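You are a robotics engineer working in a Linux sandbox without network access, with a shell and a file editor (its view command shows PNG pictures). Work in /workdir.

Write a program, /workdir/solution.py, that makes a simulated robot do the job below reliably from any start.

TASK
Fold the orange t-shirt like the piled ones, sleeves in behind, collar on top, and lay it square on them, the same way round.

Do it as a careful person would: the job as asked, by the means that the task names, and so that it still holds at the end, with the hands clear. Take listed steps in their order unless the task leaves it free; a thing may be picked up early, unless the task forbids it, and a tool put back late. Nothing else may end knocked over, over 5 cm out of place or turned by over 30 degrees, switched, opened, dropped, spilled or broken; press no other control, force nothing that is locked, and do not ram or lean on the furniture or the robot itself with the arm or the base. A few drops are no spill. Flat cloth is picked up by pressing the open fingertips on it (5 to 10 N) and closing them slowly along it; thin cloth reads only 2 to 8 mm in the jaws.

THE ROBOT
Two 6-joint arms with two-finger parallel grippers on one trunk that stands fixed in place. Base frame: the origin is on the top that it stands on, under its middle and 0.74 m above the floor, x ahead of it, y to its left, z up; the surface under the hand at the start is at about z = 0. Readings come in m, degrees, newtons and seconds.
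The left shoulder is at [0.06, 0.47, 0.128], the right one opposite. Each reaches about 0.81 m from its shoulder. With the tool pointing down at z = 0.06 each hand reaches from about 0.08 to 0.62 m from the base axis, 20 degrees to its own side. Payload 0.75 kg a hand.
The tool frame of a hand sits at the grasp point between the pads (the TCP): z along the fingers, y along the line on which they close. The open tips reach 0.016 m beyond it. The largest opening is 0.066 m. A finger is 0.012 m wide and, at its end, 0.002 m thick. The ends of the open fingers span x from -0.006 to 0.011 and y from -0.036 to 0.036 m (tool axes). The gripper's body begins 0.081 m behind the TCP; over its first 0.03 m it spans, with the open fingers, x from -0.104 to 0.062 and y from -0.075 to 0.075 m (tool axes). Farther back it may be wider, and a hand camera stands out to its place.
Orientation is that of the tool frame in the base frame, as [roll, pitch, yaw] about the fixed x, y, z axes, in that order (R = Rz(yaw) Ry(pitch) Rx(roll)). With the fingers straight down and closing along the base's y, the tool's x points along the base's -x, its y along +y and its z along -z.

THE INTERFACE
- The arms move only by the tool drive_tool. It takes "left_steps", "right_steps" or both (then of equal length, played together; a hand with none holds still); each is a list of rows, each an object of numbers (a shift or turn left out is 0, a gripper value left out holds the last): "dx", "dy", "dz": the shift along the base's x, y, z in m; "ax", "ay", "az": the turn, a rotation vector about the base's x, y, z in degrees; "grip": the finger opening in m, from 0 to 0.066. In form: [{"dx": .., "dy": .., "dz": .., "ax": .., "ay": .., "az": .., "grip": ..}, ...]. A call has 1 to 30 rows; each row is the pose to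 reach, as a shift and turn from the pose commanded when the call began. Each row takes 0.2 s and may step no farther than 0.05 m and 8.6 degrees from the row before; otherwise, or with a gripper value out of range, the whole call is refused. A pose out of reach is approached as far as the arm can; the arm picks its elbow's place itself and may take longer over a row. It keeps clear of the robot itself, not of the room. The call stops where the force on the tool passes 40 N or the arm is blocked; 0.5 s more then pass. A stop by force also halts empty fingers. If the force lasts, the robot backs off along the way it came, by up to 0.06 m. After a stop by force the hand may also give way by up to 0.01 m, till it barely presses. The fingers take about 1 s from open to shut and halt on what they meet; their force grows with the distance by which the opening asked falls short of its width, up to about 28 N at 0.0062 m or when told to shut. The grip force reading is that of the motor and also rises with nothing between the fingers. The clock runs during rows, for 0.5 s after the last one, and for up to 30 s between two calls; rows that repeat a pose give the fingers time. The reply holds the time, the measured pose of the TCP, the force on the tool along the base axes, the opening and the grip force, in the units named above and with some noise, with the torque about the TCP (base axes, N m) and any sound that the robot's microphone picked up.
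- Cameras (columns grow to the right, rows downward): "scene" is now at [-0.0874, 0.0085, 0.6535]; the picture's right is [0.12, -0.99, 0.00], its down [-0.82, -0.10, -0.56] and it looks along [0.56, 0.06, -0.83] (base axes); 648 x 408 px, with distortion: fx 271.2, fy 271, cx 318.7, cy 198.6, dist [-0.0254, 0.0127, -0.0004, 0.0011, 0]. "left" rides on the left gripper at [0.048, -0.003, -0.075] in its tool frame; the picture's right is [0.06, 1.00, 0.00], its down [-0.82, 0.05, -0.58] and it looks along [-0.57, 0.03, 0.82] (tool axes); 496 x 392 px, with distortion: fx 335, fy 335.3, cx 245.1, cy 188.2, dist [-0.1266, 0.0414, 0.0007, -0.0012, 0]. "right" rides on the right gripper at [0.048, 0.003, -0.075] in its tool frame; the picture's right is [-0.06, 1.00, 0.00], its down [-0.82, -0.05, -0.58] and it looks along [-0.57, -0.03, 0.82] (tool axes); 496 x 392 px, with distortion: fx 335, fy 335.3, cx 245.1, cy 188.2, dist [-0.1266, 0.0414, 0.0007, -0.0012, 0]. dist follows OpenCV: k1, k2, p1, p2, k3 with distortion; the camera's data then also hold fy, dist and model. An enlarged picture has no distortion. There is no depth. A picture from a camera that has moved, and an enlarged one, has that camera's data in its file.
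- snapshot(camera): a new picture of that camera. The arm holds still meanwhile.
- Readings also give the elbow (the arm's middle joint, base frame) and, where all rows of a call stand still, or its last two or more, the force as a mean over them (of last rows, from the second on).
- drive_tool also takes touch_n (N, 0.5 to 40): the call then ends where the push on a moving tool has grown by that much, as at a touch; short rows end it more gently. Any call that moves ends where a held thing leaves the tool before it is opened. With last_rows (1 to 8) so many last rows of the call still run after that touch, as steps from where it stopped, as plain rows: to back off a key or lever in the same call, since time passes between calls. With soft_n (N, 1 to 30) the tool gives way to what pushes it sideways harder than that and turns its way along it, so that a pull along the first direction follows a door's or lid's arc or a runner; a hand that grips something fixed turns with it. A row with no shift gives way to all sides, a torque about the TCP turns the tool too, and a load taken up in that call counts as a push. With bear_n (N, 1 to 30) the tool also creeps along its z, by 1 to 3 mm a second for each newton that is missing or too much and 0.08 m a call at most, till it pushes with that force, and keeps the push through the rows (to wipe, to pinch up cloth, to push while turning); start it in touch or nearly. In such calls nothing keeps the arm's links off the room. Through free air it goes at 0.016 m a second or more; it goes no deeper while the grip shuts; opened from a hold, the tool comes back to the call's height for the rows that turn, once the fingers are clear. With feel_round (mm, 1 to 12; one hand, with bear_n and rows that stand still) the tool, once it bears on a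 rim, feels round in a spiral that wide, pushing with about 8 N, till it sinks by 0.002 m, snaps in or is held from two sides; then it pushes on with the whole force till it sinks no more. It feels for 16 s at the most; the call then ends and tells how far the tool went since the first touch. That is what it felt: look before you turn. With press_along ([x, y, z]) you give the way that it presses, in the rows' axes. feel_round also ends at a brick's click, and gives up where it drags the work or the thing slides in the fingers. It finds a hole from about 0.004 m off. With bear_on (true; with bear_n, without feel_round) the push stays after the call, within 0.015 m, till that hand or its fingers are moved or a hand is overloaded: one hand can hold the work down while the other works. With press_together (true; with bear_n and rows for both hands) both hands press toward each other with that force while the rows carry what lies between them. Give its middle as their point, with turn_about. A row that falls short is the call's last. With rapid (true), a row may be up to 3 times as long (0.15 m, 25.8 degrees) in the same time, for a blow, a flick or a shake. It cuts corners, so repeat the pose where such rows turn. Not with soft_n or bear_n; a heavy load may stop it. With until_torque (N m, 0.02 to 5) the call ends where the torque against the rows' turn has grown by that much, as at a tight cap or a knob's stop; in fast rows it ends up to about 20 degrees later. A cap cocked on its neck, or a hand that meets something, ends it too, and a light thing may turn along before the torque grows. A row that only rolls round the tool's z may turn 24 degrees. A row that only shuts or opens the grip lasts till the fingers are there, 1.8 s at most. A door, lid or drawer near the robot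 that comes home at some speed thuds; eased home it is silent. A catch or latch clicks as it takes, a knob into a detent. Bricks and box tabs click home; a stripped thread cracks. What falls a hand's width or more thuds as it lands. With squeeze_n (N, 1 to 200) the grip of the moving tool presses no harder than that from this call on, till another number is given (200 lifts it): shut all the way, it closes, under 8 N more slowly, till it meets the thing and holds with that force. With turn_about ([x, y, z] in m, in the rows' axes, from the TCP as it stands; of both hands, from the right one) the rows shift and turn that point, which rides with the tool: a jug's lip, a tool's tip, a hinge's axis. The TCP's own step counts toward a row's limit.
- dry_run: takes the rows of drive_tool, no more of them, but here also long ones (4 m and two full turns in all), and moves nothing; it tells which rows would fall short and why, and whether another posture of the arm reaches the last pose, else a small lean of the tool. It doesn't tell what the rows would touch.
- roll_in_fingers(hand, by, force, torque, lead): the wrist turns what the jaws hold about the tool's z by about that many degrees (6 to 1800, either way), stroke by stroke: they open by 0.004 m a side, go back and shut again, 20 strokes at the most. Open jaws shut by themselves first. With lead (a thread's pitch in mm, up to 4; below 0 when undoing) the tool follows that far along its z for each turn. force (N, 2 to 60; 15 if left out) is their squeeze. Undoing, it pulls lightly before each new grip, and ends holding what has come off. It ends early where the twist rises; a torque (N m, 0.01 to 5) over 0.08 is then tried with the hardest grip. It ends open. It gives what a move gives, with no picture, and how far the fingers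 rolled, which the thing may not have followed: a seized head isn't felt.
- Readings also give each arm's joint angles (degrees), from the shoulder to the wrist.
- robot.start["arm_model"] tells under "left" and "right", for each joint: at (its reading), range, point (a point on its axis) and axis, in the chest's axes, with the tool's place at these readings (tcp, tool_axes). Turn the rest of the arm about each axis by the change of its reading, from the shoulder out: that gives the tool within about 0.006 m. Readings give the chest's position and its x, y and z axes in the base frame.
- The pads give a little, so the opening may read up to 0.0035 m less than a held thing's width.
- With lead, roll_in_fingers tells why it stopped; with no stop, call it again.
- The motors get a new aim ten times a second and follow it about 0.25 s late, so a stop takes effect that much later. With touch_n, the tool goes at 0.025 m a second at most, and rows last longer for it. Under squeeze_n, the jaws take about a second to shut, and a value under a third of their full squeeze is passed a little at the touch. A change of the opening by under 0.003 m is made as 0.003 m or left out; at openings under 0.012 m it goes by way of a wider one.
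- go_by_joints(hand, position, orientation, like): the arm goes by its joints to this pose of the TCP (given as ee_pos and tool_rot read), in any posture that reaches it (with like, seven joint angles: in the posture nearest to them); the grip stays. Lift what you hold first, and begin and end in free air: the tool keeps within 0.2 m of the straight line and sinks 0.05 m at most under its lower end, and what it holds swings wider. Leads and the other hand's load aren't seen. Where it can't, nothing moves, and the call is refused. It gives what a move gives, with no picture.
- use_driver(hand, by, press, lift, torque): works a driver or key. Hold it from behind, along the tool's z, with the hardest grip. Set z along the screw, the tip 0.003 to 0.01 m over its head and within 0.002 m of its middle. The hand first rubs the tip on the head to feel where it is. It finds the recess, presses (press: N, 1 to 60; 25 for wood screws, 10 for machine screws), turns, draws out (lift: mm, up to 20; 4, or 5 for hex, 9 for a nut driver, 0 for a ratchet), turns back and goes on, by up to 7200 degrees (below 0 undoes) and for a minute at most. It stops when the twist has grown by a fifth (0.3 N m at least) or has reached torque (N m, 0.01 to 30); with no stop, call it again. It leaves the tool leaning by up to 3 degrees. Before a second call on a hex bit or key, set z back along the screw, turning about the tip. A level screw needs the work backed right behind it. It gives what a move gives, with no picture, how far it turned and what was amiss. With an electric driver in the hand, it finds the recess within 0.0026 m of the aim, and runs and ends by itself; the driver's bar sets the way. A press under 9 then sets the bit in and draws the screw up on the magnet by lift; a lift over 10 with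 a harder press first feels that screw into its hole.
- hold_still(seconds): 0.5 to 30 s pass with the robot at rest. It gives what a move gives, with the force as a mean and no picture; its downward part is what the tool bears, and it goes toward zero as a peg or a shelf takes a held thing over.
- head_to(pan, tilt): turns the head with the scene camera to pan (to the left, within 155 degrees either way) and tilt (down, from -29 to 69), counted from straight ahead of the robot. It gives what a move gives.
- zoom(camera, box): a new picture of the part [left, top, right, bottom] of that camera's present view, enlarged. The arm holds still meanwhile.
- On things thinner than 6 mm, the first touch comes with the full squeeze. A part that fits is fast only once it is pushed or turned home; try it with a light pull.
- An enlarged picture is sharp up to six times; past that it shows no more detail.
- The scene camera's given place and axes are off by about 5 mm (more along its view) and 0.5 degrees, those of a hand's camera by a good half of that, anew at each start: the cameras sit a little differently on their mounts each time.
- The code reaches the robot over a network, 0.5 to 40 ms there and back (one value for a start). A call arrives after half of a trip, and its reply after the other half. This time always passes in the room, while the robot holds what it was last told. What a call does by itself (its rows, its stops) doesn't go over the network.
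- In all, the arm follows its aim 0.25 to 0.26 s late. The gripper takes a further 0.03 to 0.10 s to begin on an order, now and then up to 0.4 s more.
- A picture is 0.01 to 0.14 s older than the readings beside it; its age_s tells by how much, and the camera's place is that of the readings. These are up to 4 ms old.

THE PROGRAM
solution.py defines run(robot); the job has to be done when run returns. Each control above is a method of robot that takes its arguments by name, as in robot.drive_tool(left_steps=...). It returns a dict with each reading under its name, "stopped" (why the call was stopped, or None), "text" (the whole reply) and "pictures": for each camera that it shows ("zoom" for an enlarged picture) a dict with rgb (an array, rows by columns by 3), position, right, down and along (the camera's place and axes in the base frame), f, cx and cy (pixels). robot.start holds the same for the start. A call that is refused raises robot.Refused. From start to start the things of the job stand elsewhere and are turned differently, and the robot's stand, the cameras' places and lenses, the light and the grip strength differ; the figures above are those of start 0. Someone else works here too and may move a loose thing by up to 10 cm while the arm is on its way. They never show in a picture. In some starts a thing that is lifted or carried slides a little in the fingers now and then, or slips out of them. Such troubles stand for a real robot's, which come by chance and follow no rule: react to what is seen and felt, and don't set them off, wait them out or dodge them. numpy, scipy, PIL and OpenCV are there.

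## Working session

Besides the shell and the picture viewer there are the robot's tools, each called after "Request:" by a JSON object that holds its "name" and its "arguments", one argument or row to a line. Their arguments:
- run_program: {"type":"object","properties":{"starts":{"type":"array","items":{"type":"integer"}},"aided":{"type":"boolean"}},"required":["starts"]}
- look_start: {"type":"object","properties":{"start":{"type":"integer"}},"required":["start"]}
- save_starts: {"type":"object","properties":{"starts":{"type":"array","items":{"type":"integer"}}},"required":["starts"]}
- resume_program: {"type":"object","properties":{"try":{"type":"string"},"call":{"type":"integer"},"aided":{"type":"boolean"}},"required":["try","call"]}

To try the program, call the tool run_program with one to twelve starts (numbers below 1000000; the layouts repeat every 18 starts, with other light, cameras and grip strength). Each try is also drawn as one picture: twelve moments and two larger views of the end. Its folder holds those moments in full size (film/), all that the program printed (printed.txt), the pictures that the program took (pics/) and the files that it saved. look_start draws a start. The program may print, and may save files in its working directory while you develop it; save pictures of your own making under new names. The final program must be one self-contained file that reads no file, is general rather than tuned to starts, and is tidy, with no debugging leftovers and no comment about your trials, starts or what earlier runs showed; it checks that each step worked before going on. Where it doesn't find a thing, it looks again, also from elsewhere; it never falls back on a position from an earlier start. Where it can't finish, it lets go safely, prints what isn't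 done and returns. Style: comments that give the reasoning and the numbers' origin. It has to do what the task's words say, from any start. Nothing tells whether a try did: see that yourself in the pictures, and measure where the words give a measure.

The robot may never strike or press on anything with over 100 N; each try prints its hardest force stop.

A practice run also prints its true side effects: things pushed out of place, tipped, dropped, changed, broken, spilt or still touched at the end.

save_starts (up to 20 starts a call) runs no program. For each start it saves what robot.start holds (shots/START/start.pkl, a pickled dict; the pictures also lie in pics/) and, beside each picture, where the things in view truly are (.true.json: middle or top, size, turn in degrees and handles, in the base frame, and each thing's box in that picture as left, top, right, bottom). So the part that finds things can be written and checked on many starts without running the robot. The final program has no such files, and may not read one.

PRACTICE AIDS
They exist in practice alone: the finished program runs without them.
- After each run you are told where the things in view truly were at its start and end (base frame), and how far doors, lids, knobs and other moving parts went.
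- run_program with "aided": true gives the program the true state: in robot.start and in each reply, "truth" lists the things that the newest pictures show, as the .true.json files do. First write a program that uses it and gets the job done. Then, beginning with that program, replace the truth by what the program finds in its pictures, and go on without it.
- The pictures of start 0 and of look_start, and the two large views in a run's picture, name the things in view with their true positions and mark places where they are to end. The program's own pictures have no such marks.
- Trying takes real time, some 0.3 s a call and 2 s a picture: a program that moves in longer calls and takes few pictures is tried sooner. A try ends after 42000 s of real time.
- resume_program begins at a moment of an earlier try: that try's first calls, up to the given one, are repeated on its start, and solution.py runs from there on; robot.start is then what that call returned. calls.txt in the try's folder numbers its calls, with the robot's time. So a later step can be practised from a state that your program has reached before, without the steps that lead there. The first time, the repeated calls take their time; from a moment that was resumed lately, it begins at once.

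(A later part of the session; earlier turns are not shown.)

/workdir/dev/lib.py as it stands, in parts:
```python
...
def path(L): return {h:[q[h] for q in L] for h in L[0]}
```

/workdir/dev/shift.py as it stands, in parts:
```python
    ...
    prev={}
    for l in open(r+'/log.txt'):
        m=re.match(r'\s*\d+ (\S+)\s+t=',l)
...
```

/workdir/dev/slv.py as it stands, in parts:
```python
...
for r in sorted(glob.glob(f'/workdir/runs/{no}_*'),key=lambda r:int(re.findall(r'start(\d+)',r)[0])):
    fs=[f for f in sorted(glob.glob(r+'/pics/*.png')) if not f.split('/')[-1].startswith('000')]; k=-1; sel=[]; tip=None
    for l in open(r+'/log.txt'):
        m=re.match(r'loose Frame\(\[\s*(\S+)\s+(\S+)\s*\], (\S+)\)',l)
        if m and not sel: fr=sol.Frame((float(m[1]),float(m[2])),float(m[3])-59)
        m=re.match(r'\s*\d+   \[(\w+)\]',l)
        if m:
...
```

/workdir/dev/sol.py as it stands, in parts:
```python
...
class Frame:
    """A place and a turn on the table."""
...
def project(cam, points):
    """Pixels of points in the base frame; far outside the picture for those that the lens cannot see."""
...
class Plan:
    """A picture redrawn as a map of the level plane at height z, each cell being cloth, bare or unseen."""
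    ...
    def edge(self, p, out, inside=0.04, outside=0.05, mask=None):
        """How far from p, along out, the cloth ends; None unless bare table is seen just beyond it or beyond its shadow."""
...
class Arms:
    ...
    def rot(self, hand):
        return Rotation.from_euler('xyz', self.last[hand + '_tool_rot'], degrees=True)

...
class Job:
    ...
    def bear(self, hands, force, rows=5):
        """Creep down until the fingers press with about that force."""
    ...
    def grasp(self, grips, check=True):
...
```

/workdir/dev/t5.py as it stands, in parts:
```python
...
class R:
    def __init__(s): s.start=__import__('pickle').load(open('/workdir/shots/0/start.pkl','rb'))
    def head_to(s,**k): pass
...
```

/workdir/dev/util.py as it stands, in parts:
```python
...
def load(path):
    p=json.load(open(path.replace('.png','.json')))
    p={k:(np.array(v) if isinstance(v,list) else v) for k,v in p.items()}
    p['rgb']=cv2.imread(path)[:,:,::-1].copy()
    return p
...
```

View /workdir/view/g.png

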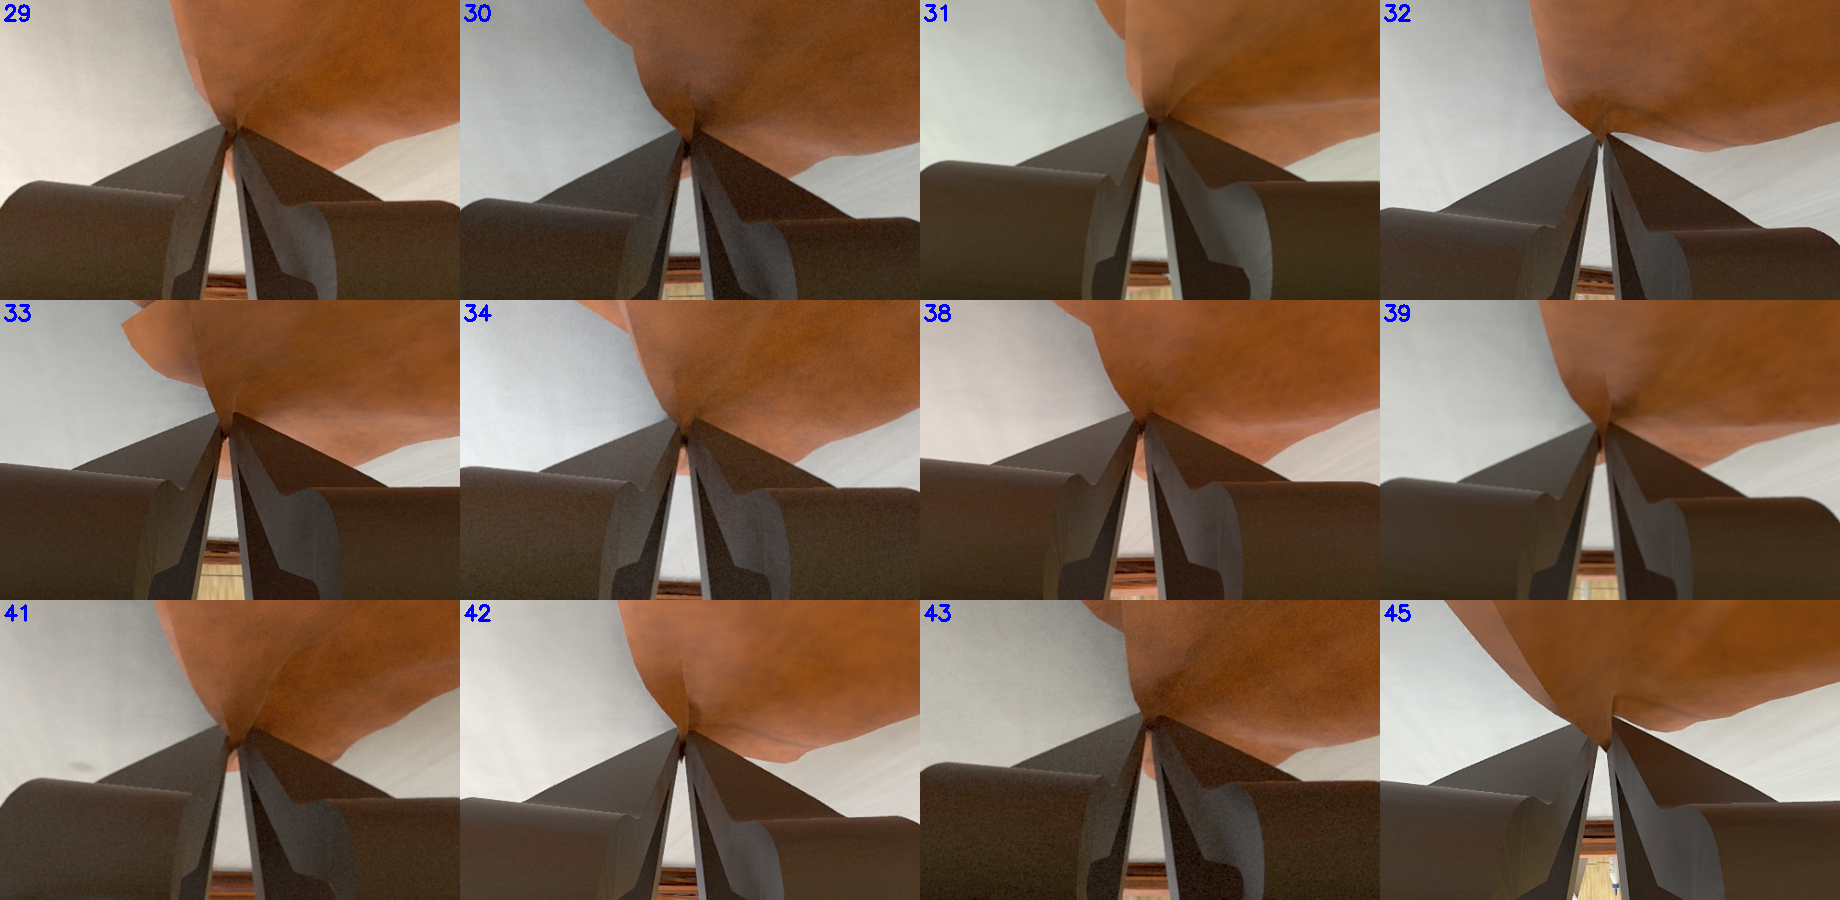

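```bash
cd /workdir; cat dev/util.py | head -40; cat > dev/tipcal.py <<'E'
import sys,pickle,numpy as np,cv2
sys.path.insert(0,'/workdir/dev')
import sol
from scipy import ndimage
from scipy.spatial.transform import Rotation
def tips(cam,pos,rot,width):
    grey=cv2.GaussianBlur(cam['rgb'].astype(np.float32),(0,0),0.8).max(-1)
    dark=grey<0.42*np.percentile(grey,90)
    want=sol.project(cam,pos+rot.apply([[0.006,s*width/2,0.016] for s in(-1,1)]))
    out=[]
    for (u,v),s in zip(want,(1,-1)):
        u0,v0=int(u)-35,int(v)-35
        vv,uu=np.nonzero(dark[v0:v0+70,u0:u0+70]); k=np.argmax(s*uu-vv)
        out.append((u0+uu[k]-u,v0+vv[k]-v))
    return np.array(out),want
if __name__=='__main__':
  ims=[]
  for n in range(18):
    st=pickle.load(open(f'/workdir/shots/{n}/start.pkl','rb'))
    for h in('left','right'):
        cam=st['pictures'][h]; d,w=tips(cam,np.array(st[h+'_ee_pos']),Rotation.from_euler('xyz',st[h+'_tool_rot'],degrees=True),st[h+'_width'])
        print(n,h,np.round(d).astype(int).tolist(),end=' | ')
        if n<6:
            im=cam['rgb'][:,:,::-1].copy()
            for p,q in zip(w,d): cv2.circle(im,tuple(int(x) for x in p),3,(255,0,0),-1); cv2.circle(im,tuple(int(x) for x in p+q),3,(0,255,0),-1)
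            ims.append(im[60:260])
    print()
  cv2.imwrite('/workdir/view/g.png',np.vstack([np.hstack(ims[i:i+3]) for i in range(0,12,3)]))
E
python dev/tipcal.py
```

```text
import cv2,numpy as np,json,pickle
def load(path):
    p=json.load(open(path.replace('.png','.json')))
    p={k:(np.array(v) if isinstance(v,list) else v) for k,v in p.items()}
    p['rgb']=cv2.imread(path)[:,:,::-1].copy()
    return p
def project(p,P):
    d=np.asarray(P,float)-p['position']
    z=d@p['along']; z=np.where(z>1e-3,z,np.nan)
    x=d@p['right']/z; y=d@p['down']/z
    if 'dist' in p:
        k1,k2,p1,p2,k3=p['dist']; r=x*x+y*y; s=1+k1*r+k2*r*r+k3*r**3
        x,y=x*s+2*p1*x*y+p2*(r+2*x*x), y*s+p1*(r+2*y*y)+2*p2*x*y
    return np.stack([p['f']*x+p['cx'],p.get('fy',p['f'])*y+p['cy']],-1)
def top(p,z=0,x=(-0.2,0.9),y=(-1.0,0.8),res=0.0015,grid=True):
    xs=np.arange(x[1],x[0],-res); ys=np.arange(y[1],y[0],-res)
    X,Y=np.meshgrid(xs,ys,indexing='ij')
    uv=np.nan_to_num(project(p,np.stack([X,Y,np.full_like(X,z)],-1)),nan=-10).astype(np.float32)
    im=cv2.remap(p['rgb'],uv[...,0],uv[...,1],cv2.INTER_CUBIC)[:,:,::-1].copy()
    if grid:
        o=im.copy()
        for gx in np.arange(np.ceil(x[0]*10)/10,x[1],0.1):
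            r=int(round((x[1]-gx)/res)); cv2.line(o,(0,r),(im.shape[1],r),(255,0,0),1); cv2.putText(im,f'{gx:.1f}',(2,r-2),0,0.4,(255,0,0),1); cv2.putText(o,f'{gx:.1f}',(2,r-2),0,0.4,(255,0,0),1)
        for gy in np.arange(np.ceil(y[0]*10)/10,y[1],0.1):
            c=int(round((y[1]-gy)/res)); cv2.line(o,(c,0),(c,im.shape[0]),(255,0,0),1); cv2.putText(im,f'{gy:.1f}',(c+2,12),0,0.4,(255,0,0),1); cv2.putText(o,f'{gy:.1f}',(c+2,12),0,0.4,(255,0,0),1)
        im=cv2.addWeighted(im,0.75,o,0.25,0)
    return im
0 left [[-2, -15], [8, -12]] | 0 right [[5, -3], [10, -2]] | 
1 left [[0, -1], [-12, -4]] | 1 right [[7, 11], [-1, 11]] | 
2 left [[-7, 1], [0, 2]] | 2 right [[-6, 4], [0, 3]] | 
3 left [[3, -10], [10, -8]] | 3 right [[1, -5], [18, -5]] | 
4 left [[-4, -4], [9, -1]] | 4 right [[-7, -5], [-3, -5]] | 
5 left [[2, -3], [5, -1]] | 5 right [[-10, -6], [13, -8]] | 
6 left [[3, -2], [7, -1]] | 6 right [[9, -2], [14, -1]] | 
7 left [[-5, -1], [-6, -1]] | 7 right [[-10, -8], [0, -10]] | 
8 left [[-9, -7], [3, -6]] | 8 right [[-12, -12], [-3, -14]] | 
9 left [[2, -5], [7, -4]] | 9 right [[-4, -4], [6, -6]] | 
10 left [[-9, -15], [4, -14]] | 10 right [[2, -10], [10, -10]] | 
11 left [[10, -7], [18, -4]] | 11 right [[-1, 11], [8, 9]] | 
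12 left [[-4, 0], [-3, -1]] | 12 right [[-9, -13], [6, -16]] | 
13 left [[-4, -6], [8, -5]] | 13 right [[-15, -12], [-8, -13]] | 
14 left [[1, -1], [4, 0]] | 14 right [[-5, -10], [10, -11]] | 
15 left [[-8, 0], [0, 1]] | 15 right [[2, 4], [5, 3]] | 
16 left [[-7, -12], [-2, -11]] | 16 right [[-9, 1], [-3, 0]] | 
17 left [[5, 4], [3, 4]] | 17 right [[-10, -3], [2, -5]] | 
```

View /workdir/view/g.png

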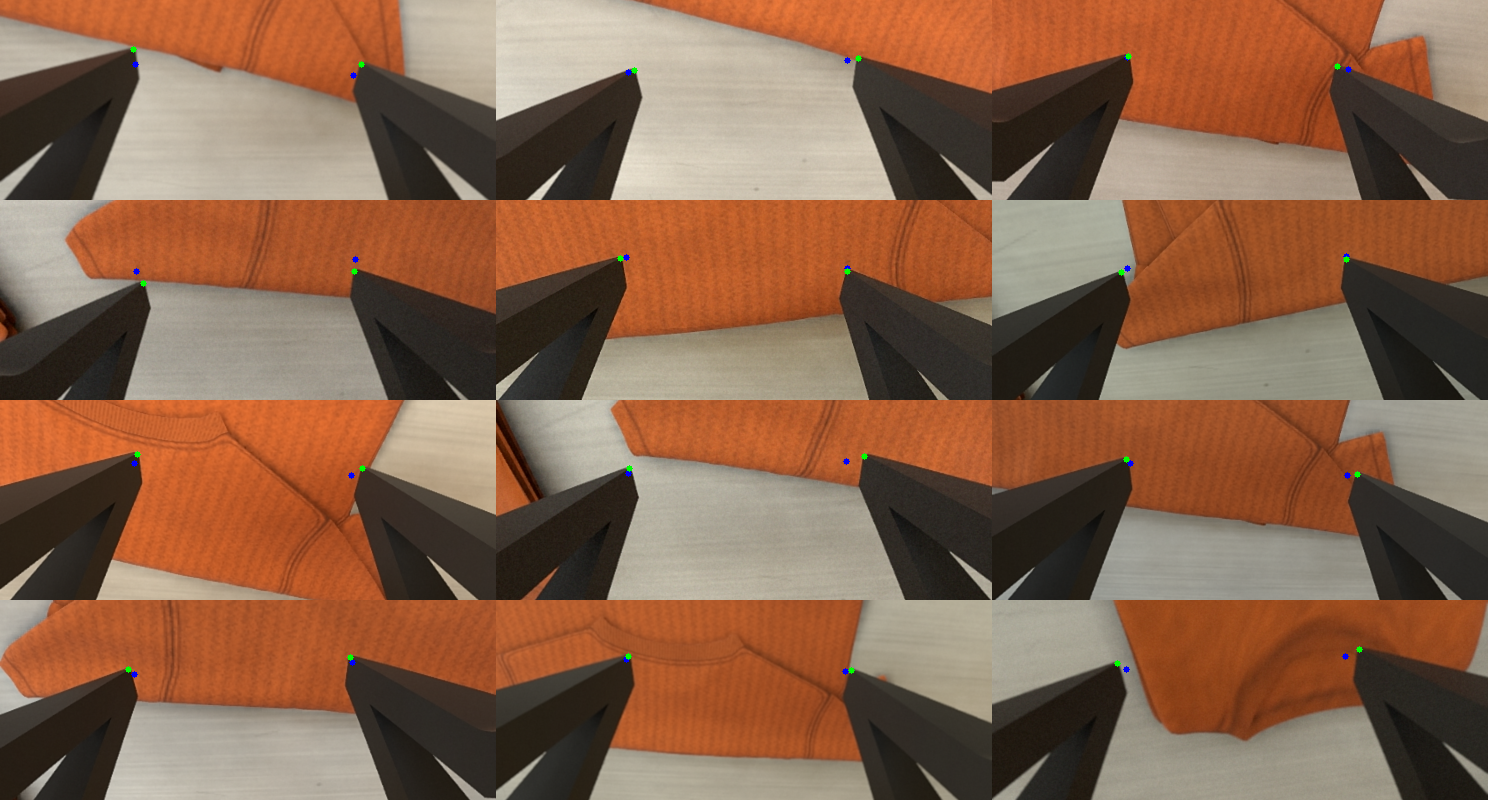

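```bash
cd /workdir; cat > dev/tipcal2.py <<'E'
import sys,glob,re,pickle
sys.path.insert(0,'/workdir/dev')
from util import *
import sol
from scipy.spatial.transform import Rotation
from scipy import optimize
st=pickle.load(open('/workdir/shots/0/start.pkl','rb')); c=st['pictures']['left']
R0=Rotation.from_euler('xyz',st['left_tool_rot'],degrees=True); M=R0.inv().as_matrix()@np.array([c['right'],c['down'],c['along']]).T; T=R0.inv().apply(np.array(c['position'])-st['left_ee_pos'])
for n in (1,2,3):
    s=pickle.load(open(f'/workdir/shots/{n}/start.pkl','rb')); c=s['pictures']['left']; R=Rotation.from_euler('xyz',s['left_tool_rot'],degrees=True)
    print(np.round(R.inv().apply(np.array(c['position'])-s['left_ee_pos']),4),np.round(R.inv().apply(c['along']),3))
def tool(cam):
    R=Rotation.from_matrix(np.array([cam['right'],cam['down'],cam['along']]).T@np.linalg.inv(M)); return cam['position']-R.apply(T),R
def offset(cam,pos,rot,width=0.066):
    grey=cv2.GaussianBlur(cam['rgb'].astype(np.float32),(0,0),0.8).max(-1); dark=grey<0.42*np.percentile(grey,90)
    P=pos+rot.apply([[0.0075,s*(width/2+0.001),0.016] for s in(-1,1)]); seen=[]
    for (u,v),s in zip(sol.project(cam,P).astype(int)-35,(1,-1)):
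        vv,uu=np.nonzero(dark[v:v+70,u:u+70]); k=np.argmax(s*uu-vv); seen.append((u+uu[k],v+vv[k]))
    return optimize.least_squares(lambda d:(project(cam,P-d/1000)-seen).ravel(),np.zeros(3)).x/1000
for r in sorted(glob.glob('/workdir/runs/016_*')):
    fs=[f for f in sorted(glob.glob(r+'/pics/*.png')) if not f.split('/')[-1].startswith('000')]; k=-1; sel=[]; touch=None
    for l in open(r+'/log.txt'):
        m=re.match(r'loose Frame\(\[\s*(\S+)\s+(\S+)\s*\], (\S+)\)',l)
        if m and not sel: fr=sol.Frame((float(m[1]),float(m[2])),float(m[3])-59)
        m=re.match(r'\s*\d+   \[(\w+)\]',l)
        if m:
            k+=1
            if m[1]=='left': sel.append(fs[k])
        m=re.match(r'\s*\d+ grasp.bear.*L \[(.*?)\]',l)
        if m and len(sel)==2: touch=np.array([int(v) for v in m[1].split()])/1000
    cam=load(sel[1]); pos,rot=tool(cam); d=offset(cam,pos,rot)
    corner=touch+rot.apply([0.0075,0,0.016]); res=[]
    for dd,z in ((0*d,0.006),(d,0.006),(d,corner[2]+0.003)):
        c=dict(cam,position=cam['position']+dd); plan=sol.Plan(c,z,corner[:2]-0.14,corner[:2]+0.14,0.001)
        res.append(plan.edge(corner[:2]+0.012*fr.y,fr.x,0.04,0.06))
    side=plan.edge(corner[:2]+(res[-1]-0.025)*fr.x,-fr.y,0.03,0.04)
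    print(r[-2:],'lean',round(np.degrees(np.arccos(-rot.apply([0,0,1])[2]))),'cam',np.round(rot.inv().apply(d)*1000,1),'table z',round(corner[2],4),'along',[v and round(v,3) for v in res],'side',side)
E
python dev/tipcal2.py
```

```text
[ 0.0463 -0.0031 -0.0752] [-0.573  0.034  0.819]
[ 0.0468 -0.0016 -0.0753] [-0.576  0.035  0.816]
[ 0.0489 -0.0027 -0.0756] [-0.575  0.037  0.818]
29 lean 33 cam [ 1.3 -1.7 -3.9] table z 0.0005 along [0.031, 0.033, 0.038] side 0.002999999999999968
30 lean 33 cam [ 1.5 -0.5 -1. ] table z -0.0015 along [0.026, 0.024, 0.033] side 0.002999999999999968
31 lean 33 cam [-2.9 -1.8 -2.6] table z 0.0005 along [0.027, 0.035, 0.04] side 0.003999999999999969
32 lean 36 cam [ 3.2  1.4 -0.6] table z 0.0087 along [0.029, 0.023, 0.011] side 0.005999999999999971
33 lean 36 cam [-4.2 -0.2 -0.4] table z -0.0023 along [0.025, 0.035, 0.045] side 0.002999999999999968
34 lean 30 cam [-1.2  0.4 -3.3] table z 0.0064 along [0.032, 0.038, 0.031] side 0.005999999999999971
38 lean 33 cam [-2.9  1.4 -3.4] table z 0.0005 along [0.029, 0.037, 0.041] side -0.0010000000000000356
39 lean 36 cam [ 1.1  0.9 -4.3] table z 0.0017 along [0.025, 0.028, 0.031] side 0.001999999999999967
41 lean 30 cam [ 0.4 -2.9 -3.2] table z 0.0014 along [0.028, 0.031, 0.034] side 0.005999999999999971
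42 lean 33 cam [ 1.9  0.7 -0.9] table z 0.0065 along [0.028, 0.026, 0.019] side 0.002999999999999968
43 lean 33 cam [-2.2 -1.1 -3.9] table z -0.0005 along [0.026, 0.034, 0.04] side 0.002999999999999968
45 lean 39 cam [-4.   1.   2.6] table z 0.0109 along [0.021, 0.026, 0.01] side 0.002999999999999968
```

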